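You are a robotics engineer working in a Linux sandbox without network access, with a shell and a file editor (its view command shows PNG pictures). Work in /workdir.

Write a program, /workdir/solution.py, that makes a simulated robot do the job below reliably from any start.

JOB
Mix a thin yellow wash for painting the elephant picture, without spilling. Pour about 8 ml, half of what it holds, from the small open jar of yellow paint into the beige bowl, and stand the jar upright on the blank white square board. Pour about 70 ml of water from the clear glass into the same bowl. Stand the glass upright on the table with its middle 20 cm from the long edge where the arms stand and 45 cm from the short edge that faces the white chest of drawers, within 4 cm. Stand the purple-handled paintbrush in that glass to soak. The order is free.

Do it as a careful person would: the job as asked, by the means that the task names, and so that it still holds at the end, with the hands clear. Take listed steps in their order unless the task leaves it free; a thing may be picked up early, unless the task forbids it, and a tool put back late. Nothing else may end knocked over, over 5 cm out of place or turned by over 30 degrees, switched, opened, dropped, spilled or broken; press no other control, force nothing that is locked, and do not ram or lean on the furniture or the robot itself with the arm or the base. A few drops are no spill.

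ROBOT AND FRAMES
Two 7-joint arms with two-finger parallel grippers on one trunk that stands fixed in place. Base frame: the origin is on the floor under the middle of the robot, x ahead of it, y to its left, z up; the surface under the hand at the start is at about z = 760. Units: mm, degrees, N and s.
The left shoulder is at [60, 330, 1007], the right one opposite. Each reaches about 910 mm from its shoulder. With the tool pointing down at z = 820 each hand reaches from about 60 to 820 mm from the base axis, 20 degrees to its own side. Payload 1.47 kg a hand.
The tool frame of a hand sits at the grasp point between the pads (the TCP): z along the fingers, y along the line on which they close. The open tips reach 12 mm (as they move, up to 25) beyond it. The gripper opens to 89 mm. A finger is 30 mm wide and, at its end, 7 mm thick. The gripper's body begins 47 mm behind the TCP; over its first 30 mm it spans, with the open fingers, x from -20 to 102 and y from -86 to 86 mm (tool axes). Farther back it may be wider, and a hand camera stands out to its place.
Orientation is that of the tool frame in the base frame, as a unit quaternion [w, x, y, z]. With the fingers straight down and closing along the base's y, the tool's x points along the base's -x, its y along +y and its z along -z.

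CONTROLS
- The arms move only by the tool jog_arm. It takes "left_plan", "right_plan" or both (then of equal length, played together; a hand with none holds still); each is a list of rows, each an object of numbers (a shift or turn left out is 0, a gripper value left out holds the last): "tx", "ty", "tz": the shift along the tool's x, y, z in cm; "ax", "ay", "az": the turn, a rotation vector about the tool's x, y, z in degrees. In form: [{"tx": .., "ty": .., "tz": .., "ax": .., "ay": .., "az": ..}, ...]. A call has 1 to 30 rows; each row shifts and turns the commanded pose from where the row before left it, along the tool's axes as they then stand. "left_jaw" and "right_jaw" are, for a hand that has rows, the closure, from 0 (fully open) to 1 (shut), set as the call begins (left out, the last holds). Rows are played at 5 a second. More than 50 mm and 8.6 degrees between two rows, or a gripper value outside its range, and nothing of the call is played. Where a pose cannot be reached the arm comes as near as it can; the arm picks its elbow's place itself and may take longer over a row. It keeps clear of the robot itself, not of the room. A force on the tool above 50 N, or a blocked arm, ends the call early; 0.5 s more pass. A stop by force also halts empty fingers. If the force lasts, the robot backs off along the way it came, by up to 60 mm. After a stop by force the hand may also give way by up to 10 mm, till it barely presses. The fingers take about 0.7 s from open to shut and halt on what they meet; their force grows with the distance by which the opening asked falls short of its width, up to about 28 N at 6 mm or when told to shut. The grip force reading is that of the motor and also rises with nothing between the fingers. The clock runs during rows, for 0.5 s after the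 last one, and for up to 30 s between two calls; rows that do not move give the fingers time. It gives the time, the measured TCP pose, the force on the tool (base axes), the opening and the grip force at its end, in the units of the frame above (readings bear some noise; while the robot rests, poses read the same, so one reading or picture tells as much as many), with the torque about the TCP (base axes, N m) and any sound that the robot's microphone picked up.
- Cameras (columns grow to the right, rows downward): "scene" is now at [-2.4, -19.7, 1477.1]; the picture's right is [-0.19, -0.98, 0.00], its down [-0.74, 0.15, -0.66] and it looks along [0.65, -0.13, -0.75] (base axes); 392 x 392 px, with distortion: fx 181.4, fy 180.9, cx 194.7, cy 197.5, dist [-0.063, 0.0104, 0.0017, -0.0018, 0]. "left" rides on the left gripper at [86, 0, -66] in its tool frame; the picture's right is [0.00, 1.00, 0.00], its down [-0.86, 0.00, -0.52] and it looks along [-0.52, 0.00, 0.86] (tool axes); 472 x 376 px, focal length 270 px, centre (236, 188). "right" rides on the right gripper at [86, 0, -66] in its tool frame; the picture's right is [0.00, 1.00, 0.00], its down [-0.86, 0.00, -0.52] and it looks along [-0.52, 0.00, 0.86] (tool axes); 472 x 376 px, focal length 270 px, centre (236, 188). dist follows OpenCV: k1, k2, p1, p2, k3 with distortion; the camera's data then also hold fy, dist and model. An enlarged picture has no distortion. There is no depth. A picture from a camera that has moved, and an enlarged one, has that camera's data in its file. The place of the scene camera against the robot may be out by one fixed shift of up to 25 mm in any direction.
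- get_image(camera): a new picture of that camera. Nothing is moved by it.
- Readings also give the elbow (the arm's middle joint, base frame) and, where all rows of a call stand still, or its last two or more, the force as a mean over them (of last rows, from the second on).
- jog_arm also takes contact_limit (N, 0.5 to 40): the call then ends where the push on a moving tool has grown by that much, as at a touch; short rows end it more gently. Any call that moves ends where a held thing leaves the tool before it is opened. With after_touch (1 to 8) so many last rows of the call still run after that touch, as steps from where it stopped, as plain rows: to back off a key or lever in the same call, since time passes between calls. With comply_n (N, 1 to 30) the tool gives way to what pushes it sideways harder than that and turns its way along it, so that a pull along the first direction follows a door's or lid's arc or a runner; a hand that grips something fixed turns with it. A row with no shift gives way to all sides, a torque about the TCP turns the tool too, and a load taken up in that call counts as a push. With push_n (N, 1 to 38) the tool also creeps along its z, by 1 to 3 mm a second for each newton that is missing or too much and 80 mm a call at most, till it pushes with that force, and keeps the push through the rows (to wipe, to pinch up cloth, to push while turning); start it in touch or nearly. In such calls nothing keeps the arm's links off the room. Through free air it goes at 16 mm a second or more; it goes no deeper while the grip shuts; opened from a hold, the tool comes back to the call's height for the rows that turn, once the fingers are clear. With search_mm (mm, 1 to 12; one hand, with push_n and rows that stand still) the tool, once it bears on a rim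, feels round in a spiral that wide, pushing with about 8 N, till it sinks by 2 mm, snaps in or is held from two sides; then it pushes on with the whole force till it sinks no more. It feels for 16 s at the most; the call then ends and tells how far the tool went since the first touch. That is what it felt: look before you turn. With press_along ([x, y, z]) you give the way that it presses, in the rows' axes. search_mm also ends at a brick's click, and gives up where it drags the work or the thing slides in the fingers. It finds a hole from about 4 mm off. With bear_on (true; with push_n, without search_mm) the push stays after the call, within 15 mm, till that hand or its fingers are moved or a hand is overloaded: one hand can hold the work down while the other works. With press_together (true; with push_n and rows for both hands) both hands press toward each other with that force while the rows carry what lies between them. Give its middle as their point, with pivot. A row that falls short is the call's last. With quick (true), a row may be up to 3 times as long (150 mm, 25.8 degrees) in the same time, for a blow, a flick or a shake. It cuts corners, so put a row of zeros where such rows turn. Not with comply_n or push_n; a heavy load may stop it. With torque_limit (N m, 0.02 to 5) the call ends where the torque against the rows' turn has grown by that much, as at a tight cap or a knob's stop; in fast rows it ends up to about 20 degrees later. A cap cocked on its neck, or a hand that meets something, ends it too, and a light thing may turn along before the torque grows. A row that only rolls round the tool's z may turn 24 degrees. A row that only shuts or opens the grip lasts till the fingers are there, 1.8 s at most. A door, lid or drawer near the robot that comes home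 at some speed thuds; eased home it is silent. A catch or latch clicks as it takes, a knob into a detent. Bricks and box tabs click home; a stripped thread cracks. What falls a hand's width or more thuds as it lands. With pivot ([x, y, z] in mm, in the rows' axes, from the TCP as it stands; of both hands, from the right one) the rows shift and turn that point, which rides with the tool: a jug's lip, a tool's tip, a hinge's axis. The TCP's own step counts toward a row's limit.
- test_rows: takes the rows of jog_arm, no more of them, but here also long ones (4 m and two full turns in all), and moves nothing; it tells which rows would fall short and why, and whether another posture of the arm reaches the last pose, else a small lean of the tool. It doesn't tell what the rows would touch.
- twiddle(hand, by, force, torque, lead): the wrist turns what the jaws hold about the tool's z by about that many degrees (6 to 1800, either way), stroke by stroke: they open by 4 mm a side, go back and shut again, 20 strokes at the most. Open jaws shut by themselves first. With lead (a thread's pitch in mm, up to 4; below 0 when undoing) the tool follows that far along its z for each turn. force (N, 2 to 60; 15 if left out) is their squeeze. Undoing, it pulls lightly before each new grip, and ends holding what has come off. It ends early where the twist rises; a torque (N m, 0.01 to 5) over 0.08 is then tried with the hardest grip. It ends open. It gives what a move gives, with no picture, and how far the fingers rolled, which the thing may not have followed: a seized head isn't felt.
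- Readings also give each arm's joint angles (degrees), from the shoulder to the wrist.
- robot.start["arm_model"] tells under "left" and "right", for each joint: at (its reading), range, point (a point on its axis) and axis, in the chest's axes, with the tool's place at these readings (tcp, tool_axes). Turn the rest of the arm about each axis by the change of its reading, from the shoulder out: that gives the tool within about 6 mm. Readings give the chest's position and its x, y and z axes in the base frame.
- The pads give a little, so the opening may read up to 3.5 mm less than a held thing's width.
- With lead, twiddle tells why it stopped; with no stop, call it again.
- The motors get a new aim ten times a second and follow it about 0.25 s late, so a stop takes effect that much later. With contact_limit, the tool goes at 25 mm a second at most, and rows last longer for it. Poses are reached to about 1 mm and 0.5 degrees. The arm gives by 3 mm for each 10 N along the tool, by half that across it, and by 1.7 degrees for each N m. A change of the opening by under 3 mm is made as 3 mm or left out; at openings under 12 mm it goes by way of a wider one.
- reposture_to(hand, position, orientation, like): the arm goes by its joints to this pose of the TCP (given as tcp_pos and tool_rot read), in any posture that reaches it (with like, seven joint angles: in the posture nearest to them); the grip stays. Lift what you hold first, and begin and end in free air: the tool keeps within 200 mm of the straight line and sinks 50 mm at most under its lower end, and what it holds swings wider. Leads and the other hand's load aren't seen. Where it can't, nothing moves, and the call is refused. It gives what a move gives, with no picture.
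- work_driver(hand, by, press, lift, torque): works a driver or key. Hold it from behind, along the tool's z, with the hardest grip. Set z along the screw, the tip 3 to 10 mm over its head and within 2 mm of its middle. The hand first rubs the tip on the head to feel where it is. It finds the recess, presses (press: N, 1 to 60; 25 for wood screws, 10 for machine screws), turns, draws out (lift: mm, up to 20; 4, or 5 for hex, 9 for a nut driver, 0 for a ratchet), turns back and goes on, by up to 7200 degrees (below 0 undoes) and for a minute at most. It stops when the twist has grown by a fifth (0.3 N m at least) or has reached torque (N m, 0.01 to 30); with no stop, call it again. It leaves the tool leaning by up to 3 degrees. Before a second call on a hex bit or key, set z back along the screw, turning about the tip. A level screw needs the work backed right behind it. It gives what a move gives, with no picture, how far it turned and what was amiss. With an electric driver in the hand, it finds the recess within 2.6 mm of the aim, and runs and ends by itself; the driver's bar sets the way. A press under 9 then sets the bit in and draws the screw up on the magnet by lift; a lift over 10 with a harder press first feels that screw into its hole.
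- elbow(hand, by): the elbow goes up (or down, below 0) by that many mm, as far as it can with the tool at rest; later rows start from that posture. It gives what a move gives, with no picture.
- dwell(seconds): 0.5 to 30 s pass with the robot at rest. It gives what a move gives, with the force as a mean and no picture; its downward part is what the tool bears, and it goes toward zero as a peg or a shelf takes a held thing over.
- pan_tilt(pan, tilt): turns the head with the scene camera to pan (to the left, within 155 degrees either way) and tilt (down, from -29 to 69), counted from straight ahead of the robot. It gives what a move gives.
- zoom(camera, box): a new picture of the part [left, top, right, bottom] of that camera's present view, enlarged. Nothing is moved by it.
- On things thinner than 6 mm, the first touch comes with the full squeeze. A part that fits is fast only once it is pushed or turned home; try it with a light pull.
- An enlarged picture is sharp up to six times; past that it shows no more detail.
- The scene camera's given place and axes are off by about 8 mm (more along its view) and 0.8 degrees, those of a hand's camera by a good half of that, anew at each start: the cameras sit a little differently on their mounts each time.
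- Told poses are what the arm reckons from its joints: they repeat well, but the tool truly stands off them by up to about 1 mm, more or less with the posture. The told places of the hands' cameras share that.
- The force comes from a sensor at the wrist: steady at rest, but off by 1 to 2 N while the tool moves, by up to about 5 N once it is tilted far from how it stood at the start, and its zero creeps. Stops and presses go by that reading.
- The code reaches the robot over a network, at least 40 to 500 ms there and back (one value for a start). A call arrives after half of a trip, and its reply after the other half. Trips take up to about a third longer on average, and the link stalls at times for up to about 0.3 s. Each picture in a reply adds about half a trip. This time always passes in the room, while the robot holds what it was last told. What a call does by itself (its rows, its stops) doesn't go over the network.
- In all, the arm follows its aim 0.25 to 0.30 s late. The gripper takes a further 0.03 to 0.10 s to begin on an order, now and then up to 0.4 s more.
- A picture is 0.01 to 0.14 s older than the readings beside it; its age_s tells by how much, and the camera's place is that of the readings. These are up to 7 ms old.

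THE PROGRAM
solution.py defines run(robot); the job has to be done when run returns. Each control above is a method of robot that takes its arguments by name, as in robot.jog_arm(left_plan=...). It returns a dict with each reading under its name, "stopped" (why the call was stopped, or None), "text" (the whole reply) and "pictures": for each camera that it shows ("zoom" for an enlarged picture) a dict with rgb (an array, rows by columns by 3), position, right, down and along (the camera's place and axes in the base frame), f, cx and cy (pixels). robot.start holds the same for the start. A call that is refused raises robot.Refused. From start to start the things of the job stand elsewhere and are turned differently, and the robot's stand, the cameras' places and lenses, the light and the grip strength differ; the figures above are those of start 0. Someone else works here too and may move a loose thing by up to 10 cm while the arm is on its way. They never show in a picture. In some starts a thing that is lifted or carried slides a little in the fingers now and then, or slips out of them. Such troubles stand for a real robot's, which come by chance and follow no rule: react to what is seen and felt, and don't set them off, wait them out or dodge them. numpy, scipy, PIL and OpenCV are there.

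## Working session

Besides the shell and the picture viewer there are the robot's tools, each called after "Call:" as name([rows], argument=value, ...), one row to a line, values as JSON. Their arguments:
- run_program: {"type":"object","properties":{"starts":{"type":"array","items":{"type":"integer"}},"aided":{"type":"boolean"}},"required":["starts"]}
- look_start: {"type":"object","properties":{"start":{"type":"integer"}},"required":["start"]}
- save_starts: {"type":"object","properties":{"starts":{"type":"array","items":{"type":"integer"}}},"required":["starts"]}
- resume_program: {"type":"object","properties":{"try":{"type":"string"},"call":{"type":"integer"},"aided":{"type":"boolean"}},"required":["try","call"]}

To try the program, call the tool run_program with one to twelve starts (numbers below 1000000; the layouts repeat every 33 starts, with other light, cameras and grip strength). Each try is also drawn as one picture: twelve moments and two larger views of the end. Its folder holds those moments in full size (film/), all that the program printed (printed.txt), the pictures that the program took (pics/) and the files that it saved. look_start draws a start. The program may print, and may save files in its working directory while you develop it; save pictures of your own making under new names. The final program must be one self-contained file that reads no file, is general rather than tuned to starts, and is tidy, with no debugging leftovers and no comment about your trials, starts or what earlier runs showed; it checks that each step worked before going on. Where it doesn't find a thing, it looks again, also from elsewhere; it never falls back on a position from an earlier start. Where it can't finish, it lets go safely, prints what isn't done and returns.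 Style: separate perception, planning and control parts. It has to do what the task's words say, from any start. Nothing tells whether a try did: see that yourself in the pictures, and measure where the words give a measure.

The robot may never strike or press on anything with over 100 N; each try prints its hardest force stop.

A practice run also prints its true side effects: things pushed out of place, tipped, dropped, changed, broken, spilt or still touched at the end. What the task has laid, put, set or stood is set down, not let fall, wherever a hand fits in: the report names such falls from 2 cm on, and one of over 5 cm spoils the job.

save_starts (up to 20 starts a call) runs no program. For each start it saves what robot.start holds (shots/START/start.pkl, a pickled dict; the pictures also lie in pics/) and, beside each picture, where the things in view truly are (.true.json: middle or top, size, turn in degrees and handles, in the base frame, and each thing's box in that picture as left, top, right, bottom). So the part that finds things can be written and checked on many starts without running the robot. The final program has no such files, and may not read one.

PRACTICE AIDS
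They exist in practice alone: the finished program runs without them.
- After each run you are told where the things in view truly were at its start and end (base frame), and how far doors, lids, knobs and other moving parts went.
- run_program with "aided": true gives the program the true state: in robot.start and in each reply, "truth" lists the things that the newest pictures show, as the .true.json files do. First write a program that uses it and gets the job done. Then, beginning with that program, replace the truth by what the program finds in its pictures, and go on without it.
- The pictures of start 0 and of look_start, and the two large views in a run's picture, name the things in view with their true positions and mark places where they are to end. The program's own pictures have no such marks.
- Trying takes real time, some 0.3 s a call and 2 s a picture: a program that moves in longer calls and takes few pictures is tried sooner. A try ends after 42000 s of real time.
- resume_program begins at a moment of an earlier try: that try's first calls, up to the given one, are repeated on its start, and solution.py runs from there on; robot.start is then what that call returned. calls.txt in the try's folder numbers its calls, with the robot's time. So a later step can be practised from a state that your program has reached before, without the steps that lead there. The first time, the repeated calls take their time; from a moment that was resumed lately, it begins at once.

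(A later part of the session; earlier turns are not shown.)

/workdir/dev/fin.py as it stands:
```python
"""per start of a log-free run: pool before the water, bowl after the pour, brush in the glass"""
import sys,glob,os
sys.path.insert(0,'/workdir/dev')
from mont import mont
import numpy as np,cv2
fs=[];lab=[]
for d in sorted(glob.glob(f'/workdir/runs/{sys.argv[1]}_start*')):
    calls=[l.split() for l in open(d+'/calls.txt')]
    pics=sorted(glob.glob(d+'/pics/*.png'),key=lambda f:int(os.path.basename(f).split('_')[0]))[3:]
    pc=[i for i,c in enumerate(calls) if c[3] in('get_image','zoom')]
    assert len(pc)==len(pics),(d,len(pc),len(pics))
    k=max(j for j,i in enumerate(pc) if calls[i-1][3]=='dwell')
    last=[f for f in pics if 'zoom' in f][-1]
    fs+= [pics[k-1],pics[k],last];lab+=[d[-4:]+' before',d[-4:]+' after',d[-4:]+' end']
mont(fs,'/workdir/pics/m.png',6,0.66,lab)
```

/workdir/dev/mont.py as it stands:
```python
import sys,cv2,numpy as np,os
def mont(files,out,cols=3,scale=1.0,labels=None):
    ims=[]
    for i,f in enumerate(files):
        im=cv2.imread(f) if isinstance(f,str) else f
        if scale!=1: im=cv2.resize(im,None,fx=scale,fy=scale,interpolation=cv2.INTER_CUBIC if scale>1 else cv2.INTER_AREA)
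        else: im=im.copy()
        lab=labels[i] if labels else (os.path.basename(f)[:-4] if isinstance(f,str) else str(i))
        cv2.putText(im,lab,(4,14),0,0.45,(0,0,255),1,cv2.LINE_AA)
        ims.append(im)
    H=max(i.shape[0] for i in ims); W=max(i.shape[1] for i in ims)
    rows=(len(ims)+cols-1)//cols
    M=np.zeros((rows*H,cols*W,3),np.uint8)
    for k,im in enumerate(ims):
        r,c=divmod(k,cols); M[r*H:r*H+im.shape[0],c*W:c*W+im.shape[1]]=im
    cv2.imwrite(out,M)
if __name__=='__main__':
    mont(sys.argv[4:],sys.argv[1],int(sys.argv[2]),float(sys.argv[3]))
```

View /workdir/pics/m.png

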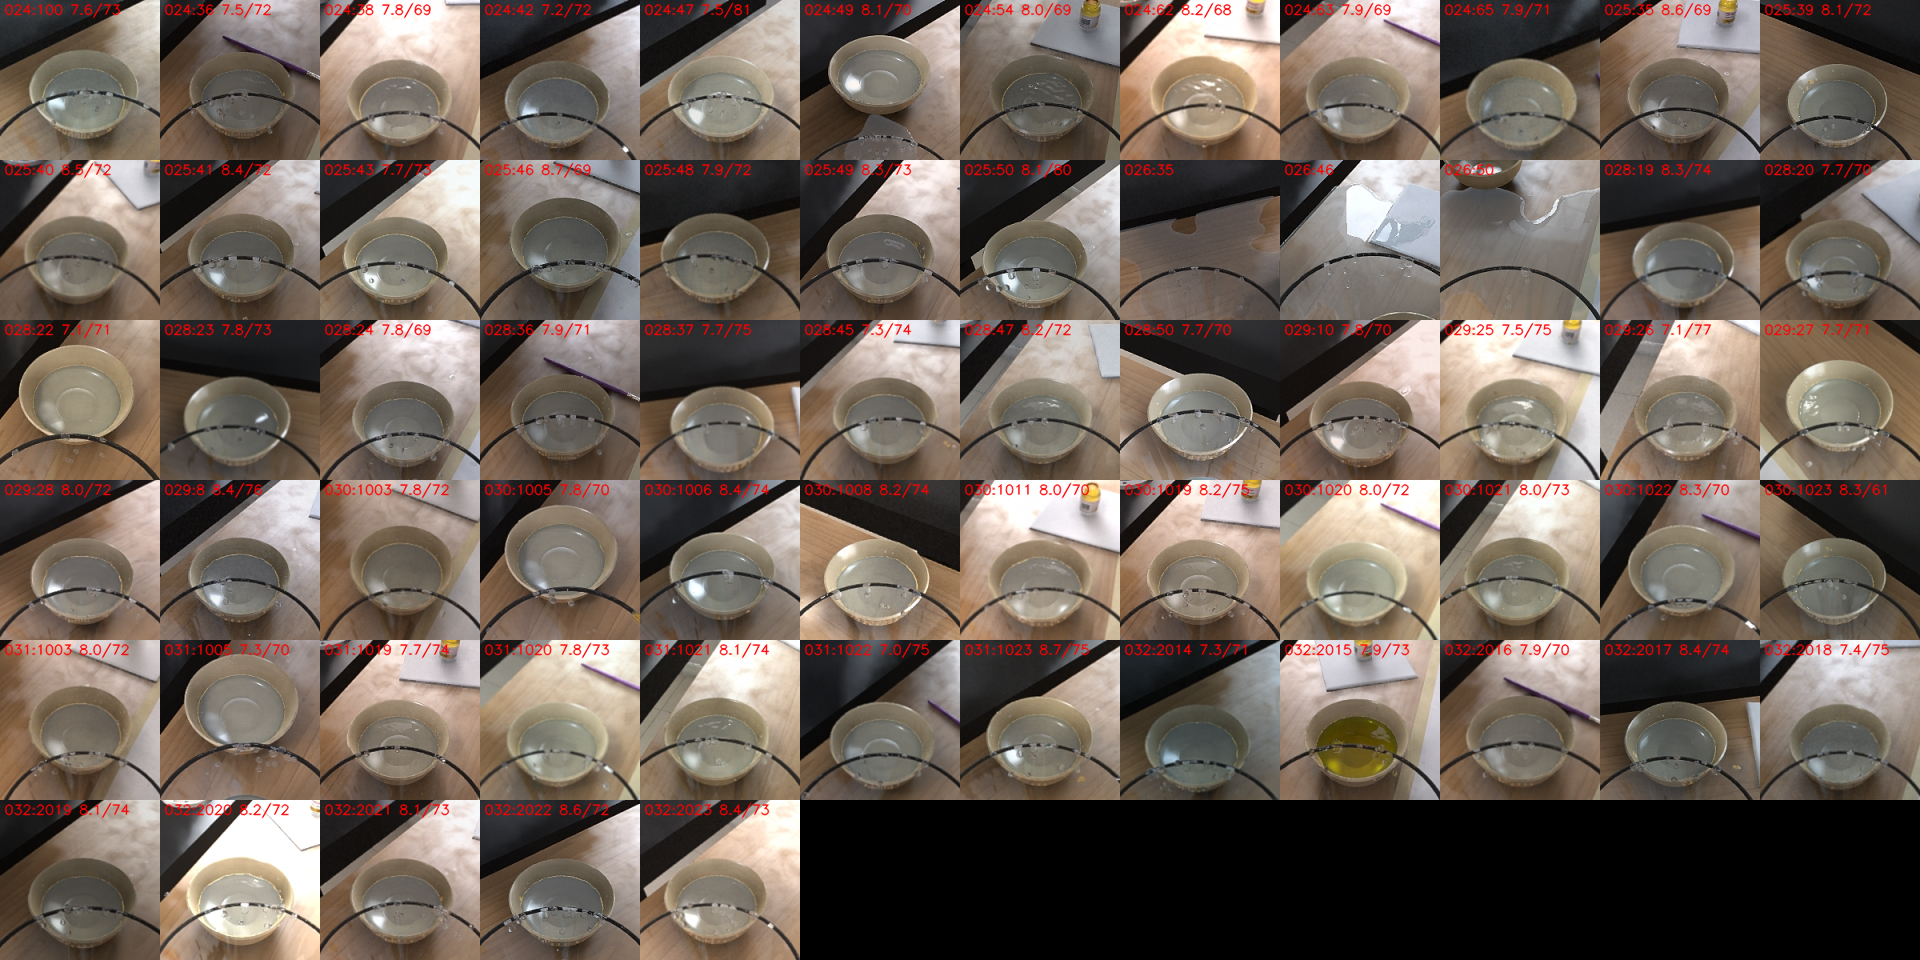

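```bash
cd /workdir; A=runs/032_start2015; B=runs/032_start2019; python3 dev/mont.py pics/m.png 4 1.0 $A/pics/113_left.png $A/pics/118_left.png $A/pics/161_right.png $A/pics/169_right.png $A/pics/172_right.png $A/film/11_470s.png $A/pics/183_zoom.png $B/film/11_417s.png; sed -n 128,140p $A/calls.txt | tr '\n' ';'; echo; sed -n 125,138p $B/calls.txt | tr '\n' ';'
```

```text
128 300.0 s jog_arm;129 301.6 s jog_arm;130 301.9 s get_image;131 302.8 s get_image;132 309.1 s jog_arm;133 309.3 s get_image;134 311.6 s jog_arm;135 317.2 s jog_arm;136 323.2 s jog_arm;137 324.9 s dwell;138 325.2 s get_image;139 326.2 s test_rows;140 331.0 s jog_arm;
125 262.9 s jog_arm;126 264.6 s jog_arm;127 264.6 s get_image;128 265.3 s get_image;129 271.4 s jog_arm;130 271.5 s get_image;131 273.3 s jog_arm;132 278.7 s jog_arm;133 284.6 s jog_arm;134 286.1 s dwell;135 286.2 s get_image;136 286.9 s test_rows;137 291.6 s jog_arm;138 293.0 s jog_arm;
```

View /workdir/pics/m.png

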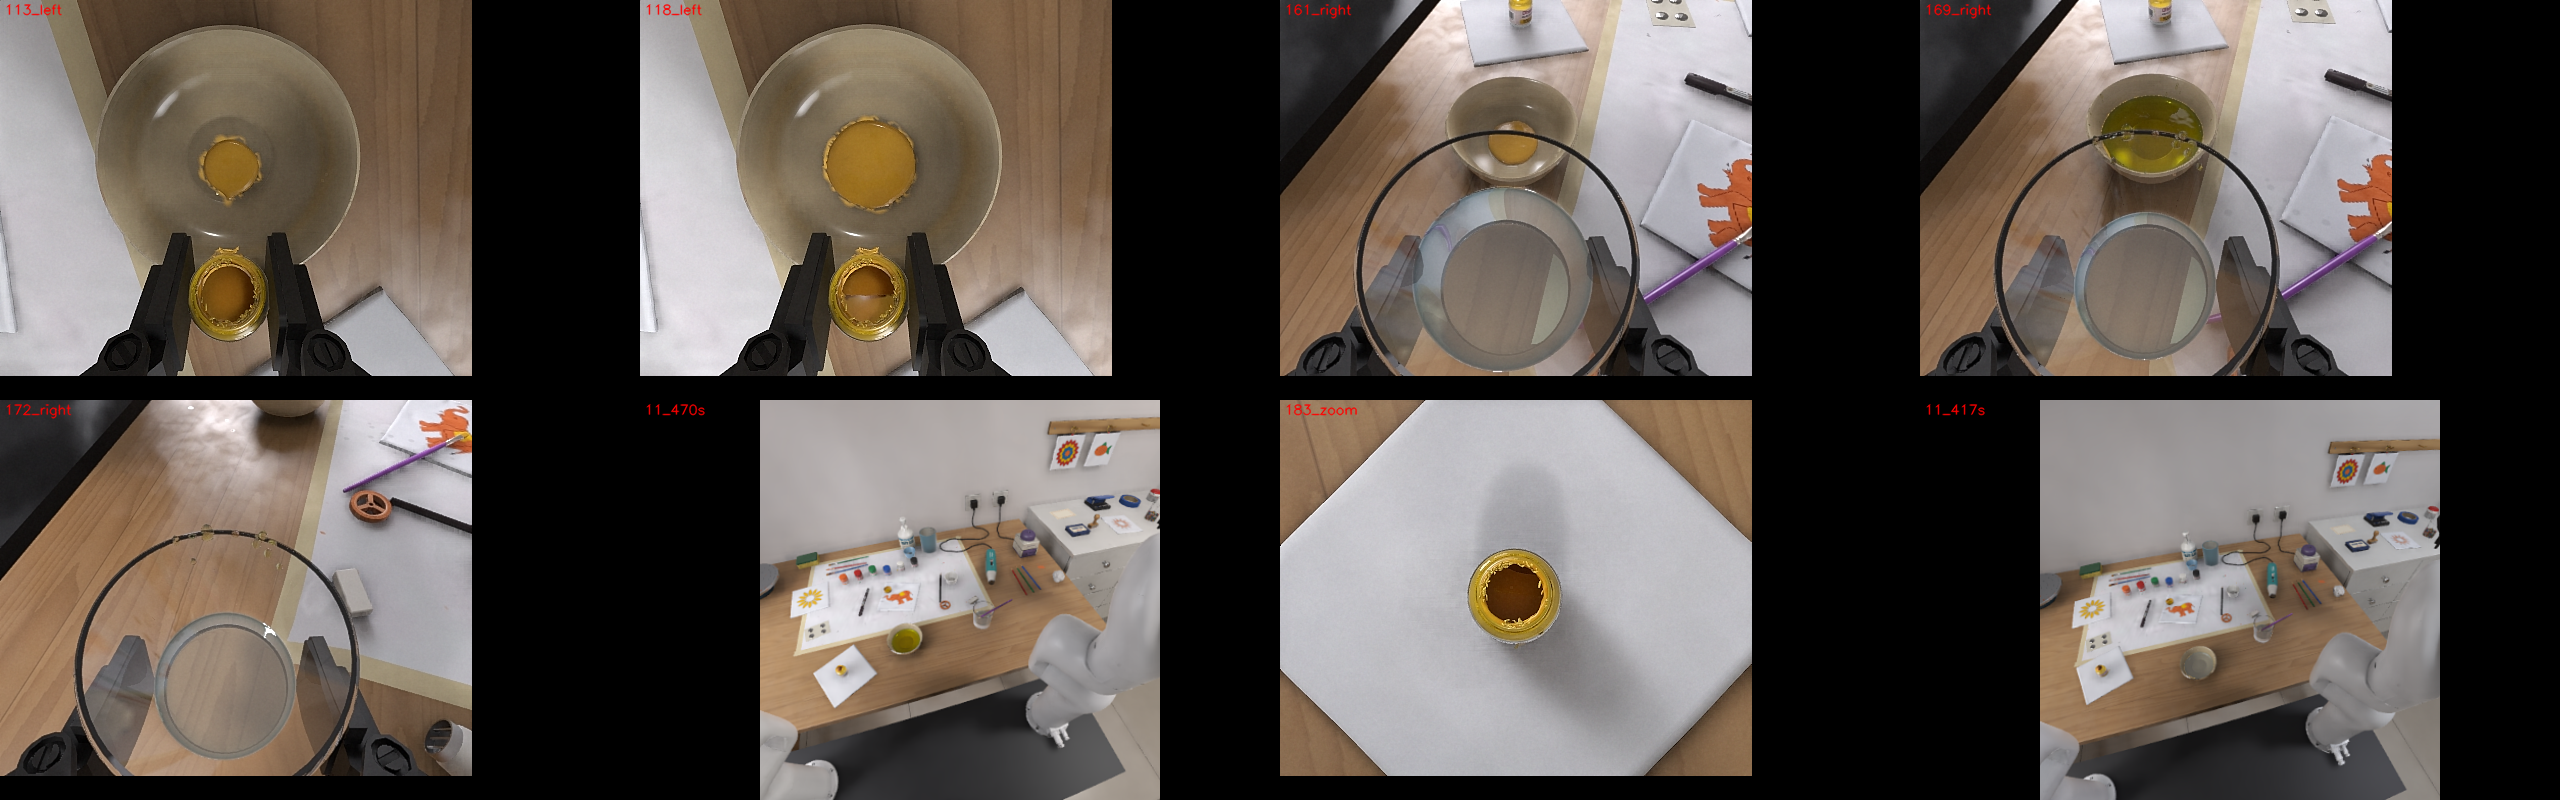

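Call:
run_program(starts=[2025,2027,2030,2032,2033,2035,2036,2037,2038,2039], aided=false)

```text
start 2025: the program ran to its end; ended at 461 s after 205 calls; force stops 0; side effects: none; picture: runs/033_start2025/film.png
truly, at the start (base frame, mm): paint jar middle [755.0, 259.0, 779.0], turned -112.0 degrees; bead bowl middle [401.0, -51.0, 781.0], turned 125.0 degrees; blank board middle [361.0, 233.0, 762.0], turned -70.0 degrees; rinsing glass middle [831.0, -176.0, 803.0], turned 46.0 degrees; craft table top top [670.0, 50.0, 760.0], turned -90.0 degrees; flat paintbrush middle [618.0, -54.0, 767.0], turned 45.0 degrees; marker cap middle [592.0, 734.0, 766.0], turned 85.0 degrees; marker cap middle [582.0, 760.0, 766.0], turned 92.0 degrees; blue marker pen middle [645.0, 730.0, 766.0], turned 85.0 degrees; red marker pen middle [635.0, 762.0, 766.0], turned 92.0 degrees; eraser middle [570.0, -250.0, 766.0], turned -65.0 degrees; tape roll middle [580.0, -137.0, 763.0], turned 96.0 degrees; pencil middle [684.0, -142.0, 763.0], turned -14.0 degrees; mixing cup middle [700.0, -195.0, 776.0], turned -90.0 degrees; stick-on mirror middle [582.0, 368.0, 762.0], turned -90.0 degrees; stick-on mirror middle [609.0, 374.0, 762.0], turned -90.0 degrees
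truly, at the end (base frame, mm): paint jar middle [360.0, 233.0, 784.0], turned -164.0 degrees; bead bowl middle [401.0, -51.0, 781.0], turned 125.0 degrees; blank board middle [361.0, 233.0, 762.0], turned -70.0 degrees; rinsing glass middle [461.0, -250.0, 803.0], turned 85.0 degrees; craft table top top [670.0, 50.0, 760.0], turned -90.0 degrees; flat paintbrush middle [447.0, -225.0, 845.0], turned -61.0 degrees
truly, parts that move: glue pump slides from 0 (shut) to 13 (open) mm: -0 at the start, -0 to -0 on the way, -0 at the end; dryer switch slides from 0 (shut) to 16 (open) mm: -0 at the start, -0 to -0 on the way, -0 at the end; shavings drawer slides from 0 (shut) to 52 (open) mm: -0 at the start, -0 to -0 on the way, -0 at the end
Poured about 8.3 ml of paint and 70 ml of water.
All steps are seen to be done.

start 2027: the program ran to its end; ended at 489 s after 203 calls; force stops 0; side effects: none; picture: runs/033_start2027/film.png
truly, at the start (base frame, mm): paint jar middle [710.0, 338.0, 779.0], turned -158.0 degrees; bead bowl middle [364.0, 72.0, 781.0], turned -65.0 degrees; blank board middle [448.0, 310.0, 762.0], turned -66.0 degrees; rinsing glass middle [935.0, -252.0, 803.0], turned -60.0 degrees; craft table top top [670.0, 100.0, 760.0], turned -90.0 degrees; flat paintbrush middle [618.0, -4.0, 767.0], turned 45.0 degrees; eraser middle [570.0, -200.0, 766.0], turned -65.0 degrees; tape roll middle [580.0, -87.0, 763.0], turned 96.0 degrees
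truly, at the end (base frame, mm): paint jar middle [446.0, 309.0, 784.0], turned 158.0 degrees; bead bowl middle [364.0, 72.0, 781.0], turned -65.0 degrees; blank board middle [448.0, 310.0, 762.0], turned -66.0 degrees; rinsing glass middle [461.0, -200.0, 803.0], turned 15.0 degrees; craft table top top [670.0, 100.0, 760.0], turned -90.0 degrees; flat paintbrush middle [448.0, -226.0, 845.0], turned 61.0 degrees
truly, parts that move: glue pump slides from 0 (shut) to 13 (open) mm: -0 at the start, -0 to -0 on the way, -0 at the end; dryer switch slides from 0 (shut) to 16 (open) mm: 0 at the start, 0 to 0 on the way, 0 at the end; shavings drawer slides from 0 (shut) to 52 (open) mm: -0 at the start, -0 to -0 on the way, -0 at the end
Poured about 7.6 ml of paint and 65 ml of water.
All steps are seen to be done.

start 2030: the program ran to its end; ended at 442 s after 198 calls; force stops 0; side effects: none; picture: runs/033_start2030/film.png
truly, at the start (base frame, mm): paint jar middle [714.0, 205.0, 779.0], turned 121.0 degrees; bead bowl middle [328.0, 26.0, 781.0], turned -81.0 degrees; blank board middle [377.0, 347.0, 762.0], turned -83.0 degrees; rinsing glass middle [841.0, -220.0, 803.0], turned -31.0 degrees; craft table top top [670.0, 0.0, 760.0], turned -90.0 degrees; flat paintbrush middle [618.0, -104.0, 767.0], turned 45.0 degrees; marker cap middle [582.0, 710.0, 766.0], turned 92.0 degrees; marker cap middle [592.0, 684.0, 766.0], turned 85.0 degrees; red marker pen middle [635.0, 712.0, 766.0], turned 92.0 degrees; blue marker pen middle [645.0, 680.0, 766.0], turned 85.0 degrees; tape roll middle [580.0, -187.0, 763.0], turned 96.0 degrees
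truly, at the end (base frame, mm): paint jar middle [379.0, 346.0, 784.0], turned 163.0 degrees; bead bowl middle [328.0, 26.0, 781.0], turned -81.0 degrees; blank board middle [377.0, 347.0, 762.0], turned -83.0 degrees; rinsing glass middle [464.0, -301.0, 803.0], turned 14.0 degrees; craft table top top [670.0, 0.0, 760.0], turned -90.0 degrees; flat paintbrush middle [470.0, -274.0, 845.0], turned -101.0 degrees
truly, parts that move: painting turntable turns from 0 (shut) to 360 (open) degrees: 0 at the start, 0 to 0 on the way, 0 at the end; glue pump slides from 0 (shut) to 13 (open) mm: -0 at the start, -0 to -0 on the way, -0 at the end; dryer switch slides from 0 (shut) to 16 (open) mm: -0 at the start, -0 to -0 on the way, -0 at the end; shavings drawer slides from 0 (shut) to 52 (open) mm: -0 at the start, -0 to -0 on the way, -0 at the end
Poured about 7.8 ml of paint and 75 ml of water.
All steps are seen to be done.

start 2032: the program ran to its end; ended at 437 s after 204 calls; force stops 0; side effects: none; picture: runs/033_start2032/film.png
truly, at the start (base frame, mm): paint jar middle [536.0, 237.0, 779.0], turned -9.0 degrees; bead bowl middle [322.0, -72.0, 781.0], turned 40.0 degrees; blank board middle [429.0, 188.0, 762.0], turned -90.0 degrees; rinsing glass middle [875.0, -292.0, 803.0], turned -28.0 degrees; craft table top top [620.0, 50.0, 760.0], turned -90.0 degrees; flat paintbrush middle [568.0, -54.0, 767.0], turned 45.0 degrees; eraser middle [520.0, -250.0, 766.0], turned -65.0 degrees; tape roll middle [530.0, -137.0, 763.0], turned 96.0 degrees; mixing cup middle [650.0, -195.0, 776.0], turned -90.0 degrees; dryer switch middle [676.0, -385.0, 810.0], slid to 0.0 (shut 0.0, open 16.0); pencil middle [634.0,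 -142.0, 763.0], turned -14.0 degrees; colouring pencil middle [571.0, -473.0, 763.0], turned -2.0 degrees; marker cap middle [593.0, 185.0, 766.0], turned 75.0 degrees; craft dryer middle [669.0, -383.0, 783.0], turned 160.0 degrees; colouring pencil middle [577.0, -504.0, 763.0], turned 1.0 degrees
truly, at the end (base frame, mm): paint jar middle [429.0, 187.0, 784.0], turned -9.0 degrees; bead bowl middle [322.0, -72.0, 781.0], turned 40.0 degrees; blank board middle [429.0, 188.0, 762.0], turned -90.0 degrees; rinsing glass middle [411.0, -245.0, 803.0], turned 48.0 degrees; craft table top top [620.0, 50.0, 760.0], turned -90.0 degrees; flat paintbrush middle [390.0, -264.0, 845.0], turned 41.0 degrees
truly, parts that move: dryer switch slides from 0 (shut) to 16 (open) mm: 0 at the start, 0 to 0 on the way, 0 at the end; glue pump slides from 0 (shut) to 13 (open) mm: -0 at the start, -0 to -0 on the way, -0 at the end; shavings drawer slides from 0 (shut) to 52 (open) mm: -0 at the start, -0 to -0 on the way, -0 at the end
Poured about 8.2 ml of paint and 75 ml of water.
All steps are seen to be done.

start 2033: the program ran to its end; ended at 448 s after 201 calls; force stops 0; side effects: none; picture: runs/033_start2033/film.png
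truly, at the start (base frame, mm): paint jar middle [570.0, 220.0, 779.0], turned -64.0 degrees; bead bowl middle [376.0, -129.0, 781.0], turned 107.0 degrees; blank board middle [381.0, 78.0, 762.0], turned -104.0 degrees; rinsing glass middle [800.0, -205.0, 803.0], turned -90.0 degrees; craft table top top [670.0, 50.0, 760.0], turned -90.0 degrees; flat paintbrush middle [618.0, -54.0, 767.0], turned 45.0 degrees; eraser middle [570.0, -250.0, 766.0], turned -65.0 degrees; marker cap middle [643.0, 185.0, 766.0], turned 75.0 degrees; tape roll middle [580.0, -137.0, 763.0], turned 96.0 degrees; stick-on mirror middle [591.0, 325.0, 762.0], turned -90.0 degrees; stick-on mirror middle [582.0, 368.0, 762.0], turned -90.0 degrees
truly, at the end (base frame, mm): paint jar middle [381.0, 79.0, 784.0], turned -28.0 degrees; bead bowl middle [376.0, -129.0, 781.0], turned 107.0 degrees; blank board middle [381.0, 78.0, 762.0], turned -104.0 degrees; rinsing glass middle [463.0, -249.0, 803.0], turned -48.0 degrees; craft table top top [670.0, 50.0, 760.0], turned -90.0 degrees; flat paintbrush middle [449.0, -225.0, 845.0], turned -60.0 degrees
truly, parts that move: glue pump slides from 0 (shut) to 13 (open) mm: -0 at the start, -0 to -0 on the way, -0 at the end; dryer switch slides from 0 (shut) to 16 (open) mm: -0 at the start, -0 to -0 on the way, -0 at the end; shavings drawer slides from 0 (shut) to 52 (open) mm: -0 at the start, -0 to -0 on the way, -0 at the end
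Poured about 7.7 ml of paint and 72 ml of water.
All steps are seen to be done.

start 2035: the program ran to its end; ended at 445 s after 203 calls; force stops 0; side effects: none; picture: runs/033_start2035/film.png
truly, at the start (base frame, mm): paint jar middle [518.0, 45.0, 779.0], turned -4.0 degrees; bead bowl middle [285.0, -132.0, 781.0], turned 75.0 degrees; blank board middle [346.0, 285.0, 762.0], turned 10.0 degrees; rinsing glass middle [754.0, -276.0, 803.0], turned 26.0 degrees; craft table top top [620.0, 0.0, 760.0], turned -90.0 degrees; flat paintbrush middle [568.0, -104.0, 767.0], turned 45.0 degrees; eraser middle [520.0, -300.0, 766.0], turned -65.0 degrees; tape roll middle [530.0, -187.0, 763.0], turned 96.0 degrees; mixing cup middle [650.0, -245.0, 776.0], turned -90.0 degrees; dryer switch middle [676.0, -435.0, 810.0], slid to -0.0 (shut 0.0, open 16.0); pencil middle [634.0, -192.0, 763.0], turned -14.0 degrees
truly, at the end (base frame, mm): paint jar middle [345.0, 288.0, 784.0], turned 67.0 degrees; bead bowl middle [285.0, -132.0, 781.0], turned 75.0 degrees; blank board middle [346.0, 285.0, 762.0], turned 10.0 degrees; rinsing glass middle [409.0, -298.0, 803.0], turned 75.0 degrees; craft table top top [620.0, 0.0, 760.0], turned -90.0 degrees; flat paintbrush middle [404.0, -270.0, 845.0], turned -80.0 degrees; crumpled paper middle [529.0, -690.0, 783.0], turned -90.0 degrees
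truly, parts that move: dryer switch slides from 0 (shut) to 16 (open) mm: -0 at the start, -0 to -0 on the way, -0 at the end; painting turntable turns from 0 (shut) to 360 (open) degrees: 0 at the start, 0 to 0 on the way, 0 at the end; glue pump slides from 0 (shut) to 13 (open) mm: -0 at the start, -0 to -0 on the way, -0 at the end; shavings drawer slides from 0 (shut) to 52 (open) mm: -0 at the start, -0 to -0 on the way, -0 at the end
Poured about 7.8 ml of paint and 67 ml of water.
All steps are seen to be done.

start 2036: the program ran to its end; ended at 469 s after 200 calls; force stops 0; side effects: none; picture: runs/033_start2036/film.png
truly, at the start (base frame, mm): paint jar middle [730.0, 94.0, 779.0], turned 76.0 degrees; bead bowl middle [312.0, 64.0, 781.0], turned -38.0 degrees; blank board middle [337.0, 283.0, 762.0], turned -64.0 degrees; rinsing glass middle [760.0, -156.0, 803.0], turned 66.0 degrees; craft table top top [620.0, 150.0, 760.0], turned -90.0 degrees; flat paintbrush middle [568.0, 46.0, 767.0], turned 45.0 degrees; eraser middle [520.0, -150.0, 766.0], turned -65.0 degrees; tape roll middle [530.0, -37.0, 763.0], turned 96.0 degrees; marker cap middle [593.0, 285.0, 766.0], turned 75.0 degrees; elephant picture middle [631.0, 129.0, 762.0], turned -107.0 degrees; mixing cup middle [650.0, -95.0, 776.0], turned -90.0 degrees
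truly, at the end (base frame, mm): paint jar middle [338.0, 283.0, 784.0], turned -51.0 degrees; bead bowl middle [312.0, 64.0, 781.0], turned -38.0 degrees; blank board middle [337.0, 283.0, 762.0], turned -64.0 degrees; rinsing glass middle [411.0, -149.0, 803.0], turned 5.0 degrees; craft table top top [620.0, 150.0, 760.0], turned -90.0 degrees; flat paintbrush middle [388.0, -166.0, 845.0], turned 41.0 degrees
truly, parts that move: dryer switch slides from 0 (shut) to 16 (open) mm: -0 at the start, -0 to -0 on the way, -0 at the end; glue pump slides from 0 (shut) to 13 (open) mm: -0 at the start, -0 to -0 on the way, -0 at the end; shavings drawer slides from 0 (shut) to 52 (open) mm: -0 at the start, -0 to -0 on the way, -0 at the end
Poured about 8.2 ml of paint and 73 ml of water.
All steps are seen to be done.

start 2037: the program ran to its end; ended at 467 s after 203 calls; force stops 0; side effects: none; picture: runs/033_start2037/film.png
truly, at the start (base frame, mm): paint jar middle [536.0, 63.0, 779.0], turned 124.0 degrees; bead bowl middle [399.0, -36.0, 781.0], turned 28.0 degrees; blank board middle [357.0, 334.0, 762.0], turned -89.0 degrees; rinsing glass middle [765.0, -242.0, 803.0], turned 44.0 degrees; craft table top top [620.0, 50.0, 760.0], turned -90.0 degrees; flat paintbrush middle [568.0, -54.0, 767.0], turned 45.0 degrees; marker cap middle [593.0, 185.0, 766.0], turned 75.0 degrees; eraser middle [520.0, -250.0, 766.0], turned -65.0 degrees; elephant picture middle [631.0, 29.0, 762.0], turned -107.0 degrees; tape roll middle [530.0, -137.0, 763.0], turned 96.0 degrees; stick-on mirror middle [541.0, 325.0, 762.0], turned -90.0 degrees; marker pen middle [644.0, 172.0, 766.0], turned 75.0 degrees; paint jar lid middle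 [672.0, 73.0, 770.0], turned -90.0 degrees
truly, at the end (base frame, mm): paint jar middle [359.0, 336.0, 784.0], turned 145.0 degrees; bead bowl middle [399.0, -36.0, 781.0], turned 28.0 degrees; blank board middle [357.0, 334.0, 762.0], turned -89.0 degrees; rinsing glass middle [412.0, -251.0, 803.0], turned 77.0 degrees; craft table top top [620.0, 50.0, 760.0], turned -90.0 degrees; flat paintbrush middle [397.0, -275.0, 845.0], turned 58.0 degrees
truly, parts that move: glue pump slides from 0 (shut) to 13 (open) mm: -0 at the start, -0 to -0 on the way, -0 at the end; dryer switch slides from 0 (shut) to 16 (open) mm: -0 at the start, -0 to -0 on the way, -0 at the end; shavings drawer slides from 0 (shut) to 52 (open) mm: -0 at the start, -0 to -0 on the way, -0 at the end
Poured about 8.2 ml of paint and 72 ml of water.
All steps are seen to be done.

start 2038: the program ran to its end; ended at 484 s after 193 calls; force stops 0; side effects: none; picture: runs/033_start2038/film.png
truly, at the start (base frame, mm): paint jar middle [623.0, 319.0, 779.0], turned 153.0 degrees; bead bowl middle [419.0, 168.0, 781.0], turned -164.0 degrees; blank board middle [416.0, 397.0, 762.0], turned -177.0 degrees; rinsing glass middle [801.0, -200.0, 803.0], turned -153.0 degrees; craft table top top [620.0, 100.0, 760.0], turned -90.0 degrees; flat paintbrush middle [568.0, -4.0, 767.0], turned 45.0 degrees; eraser middle [520.0, -200.0, 766.0], turned -65.0 degrees; tape roll middle [530.0, -87.0, 763.0], turned 96.0 degrees
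truly, at the end (base frame, mm): paint jar middle [415.0, 400.0, 784.0], turned 139.0 degrees; bead bowl middle [419.0, 168.0, 781.0], turned -164.0 degrees; blank board middle [416.0, 397.0, 762.0], turned -177.0 degrees; rinsing glass middle [413.0, -198.0, 803.0], turned -89.0 degrees; craft table top top [620.0, 100.0, 760.0], turned -90.0 degrees; flat paintbrush middle [391.0, -216.0, 845.0], turned 40.0 degrees
truly, parts that move: dryer switch slides from 0 (shut) to 16 (open) mm: 0 at the start, 0 to 0 on the way, 0 at the end; glue pump slides from 0 (shut) to 13 (open) mm: -0 at the start, -0 to -0 on the way, -0 at the end; shavings drawer slides from 0 (shut) to 52 (open) mm: -0 at the start, -0 to -0 on the way, -0 at the end
Poured about 7.6 ml of paint and 70 ml of water.
All steps are seen to be done.

start 2039: the program ran to its end; ended at 457 s after 200 calls; force stops 0; side effects: none; picture: runs/033_start2039/film.png
truly, at the start (base frame, mm): paint jar middle [642.0, 185.0, 779.0], turned -43.0 degrees; bead bowl middle [343.0, -49.0, 781.0], turned -14.0 degrees; blank board middle [392.0, 289.0, 762.0], turned 61.0 degrees; rinsing glass middle [838.0, -304.0, 803.0], turned 145.0 degrees; craft table top top [670.0, 0.0, 760.0], turned -90.0 degrees; flat paintbrush middle [618.0, -104.0, 767.0], turned 45.0 degrees; eraser middle [570.0, -300.0, 766.0], turned -65.0 degrees; tape roll middle [580.0, -187.0, 763.0], turned 96.0 degrees
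truly, at the end (base frame, mm): paint jar middle [394.0, 292.0, 784.0], turned -70.0 degrees; bead bowl middle [343.0, -49.0, 781.0], turned -14.0 degrees; blank board middle [392.0, 289.0, 762.0], turned 61.0 degrees; rinsing glass middle [463.0, -292.0, 803.0], turned -179.0 degrees; craft table top top [670.0, 0.0, 760.0], turned -90.0 degrees; flat paintbrush middle [457.0, -320.0, 845.0], turned 79.0 degrees
truly, parts that move: painting turntable turns from 0 (shut) to 360 (open) degrees: 0 at the start, 0 to 0 on the way, 0 at the end; glue pump slides from 0 (shut) to 13 (open) mm: -0 at the start, -0 to -0 on the way, -0 at the end; dryer switch slides from 0 (shut) to 16 (open) mm: -0 at the start, -0 to -0 on the way, -0 at the end
Poured about 7.7 ml of paint and 70 ml of water.
All steps are seen to be done.
```

```bash
cd /workdir; python3 dev/fin.py 033
```

```text
(no output)
```

View /workdir/pics/m.png

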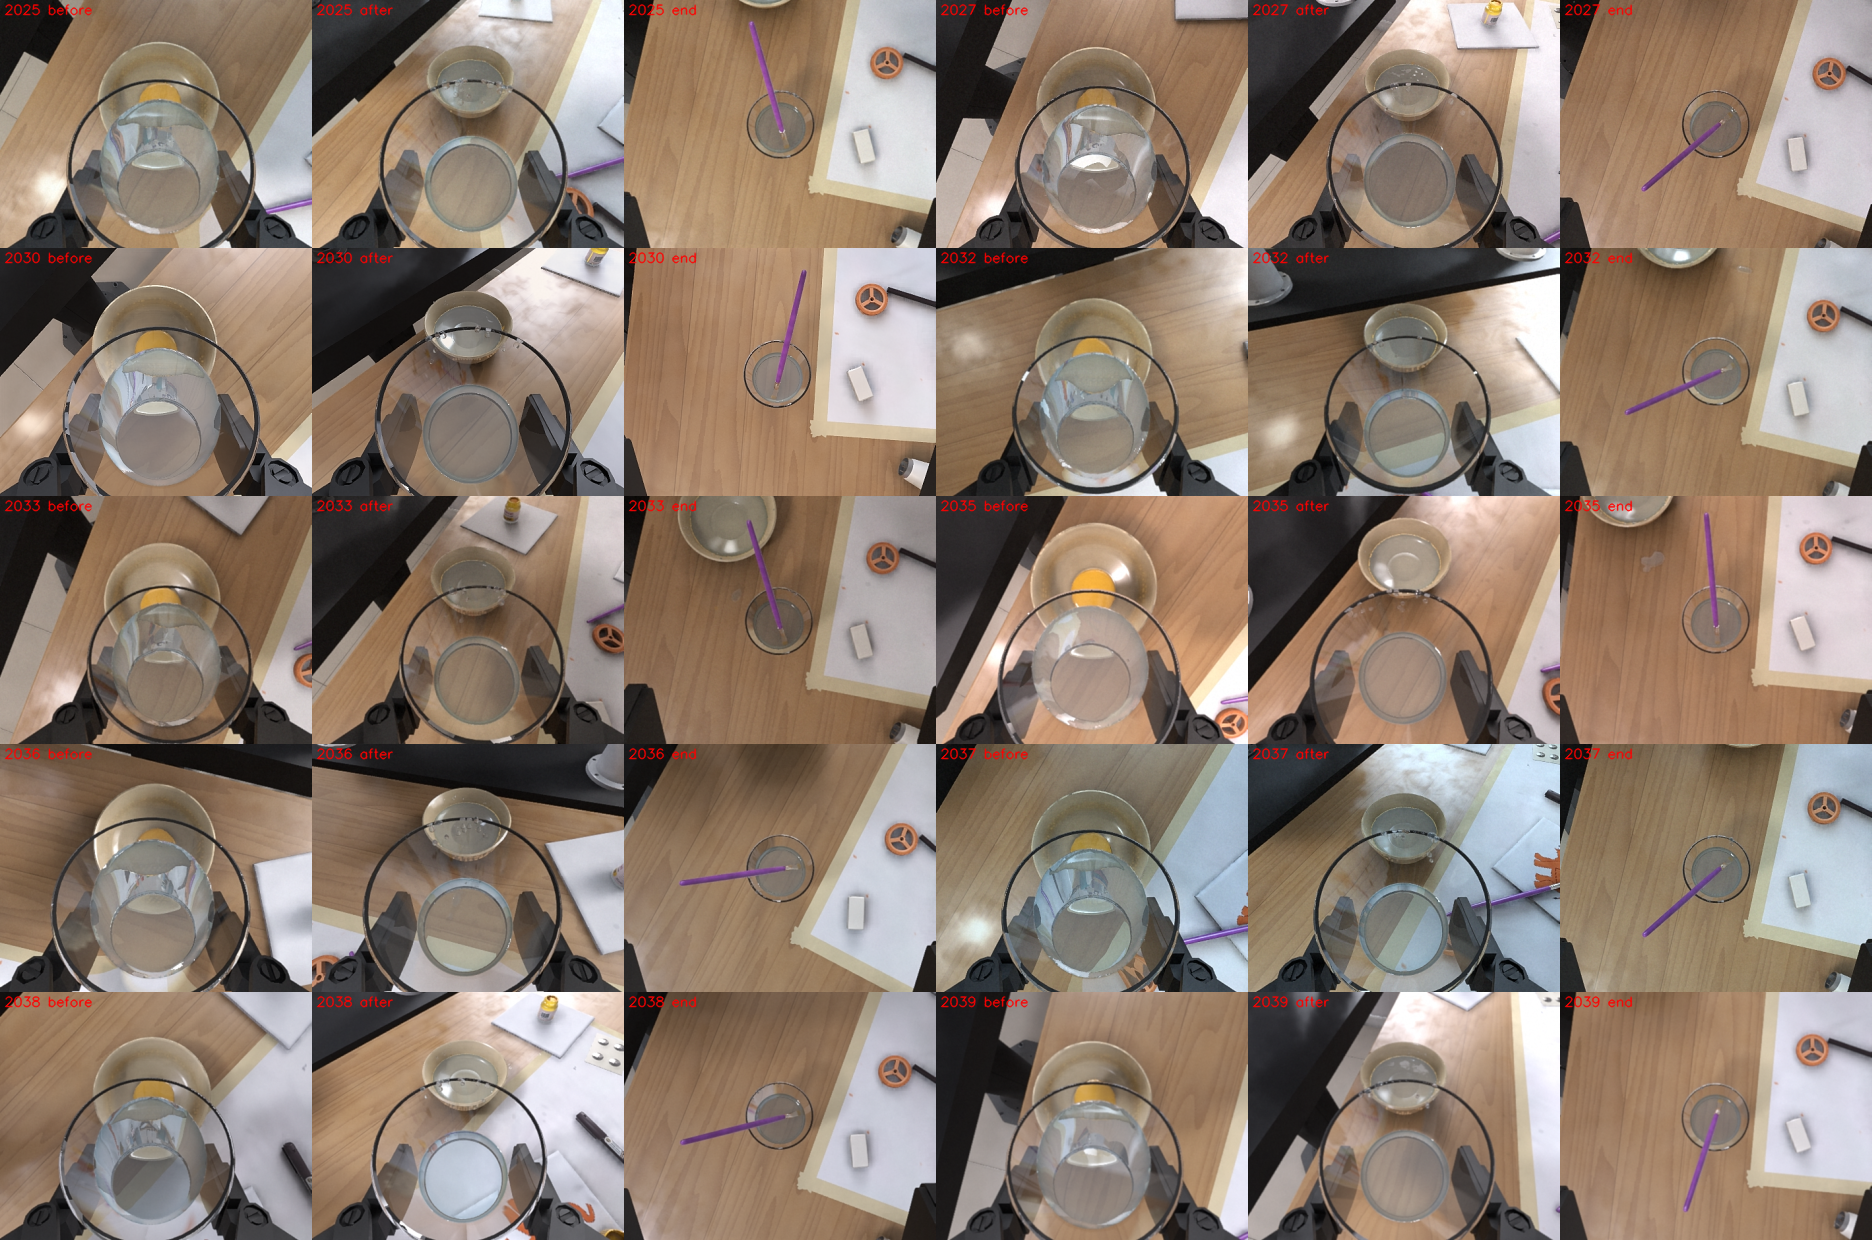

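Call:
run_program(starts=[2024], aided=false)

```text
start 2024: the simulator could not run this start; take another
```

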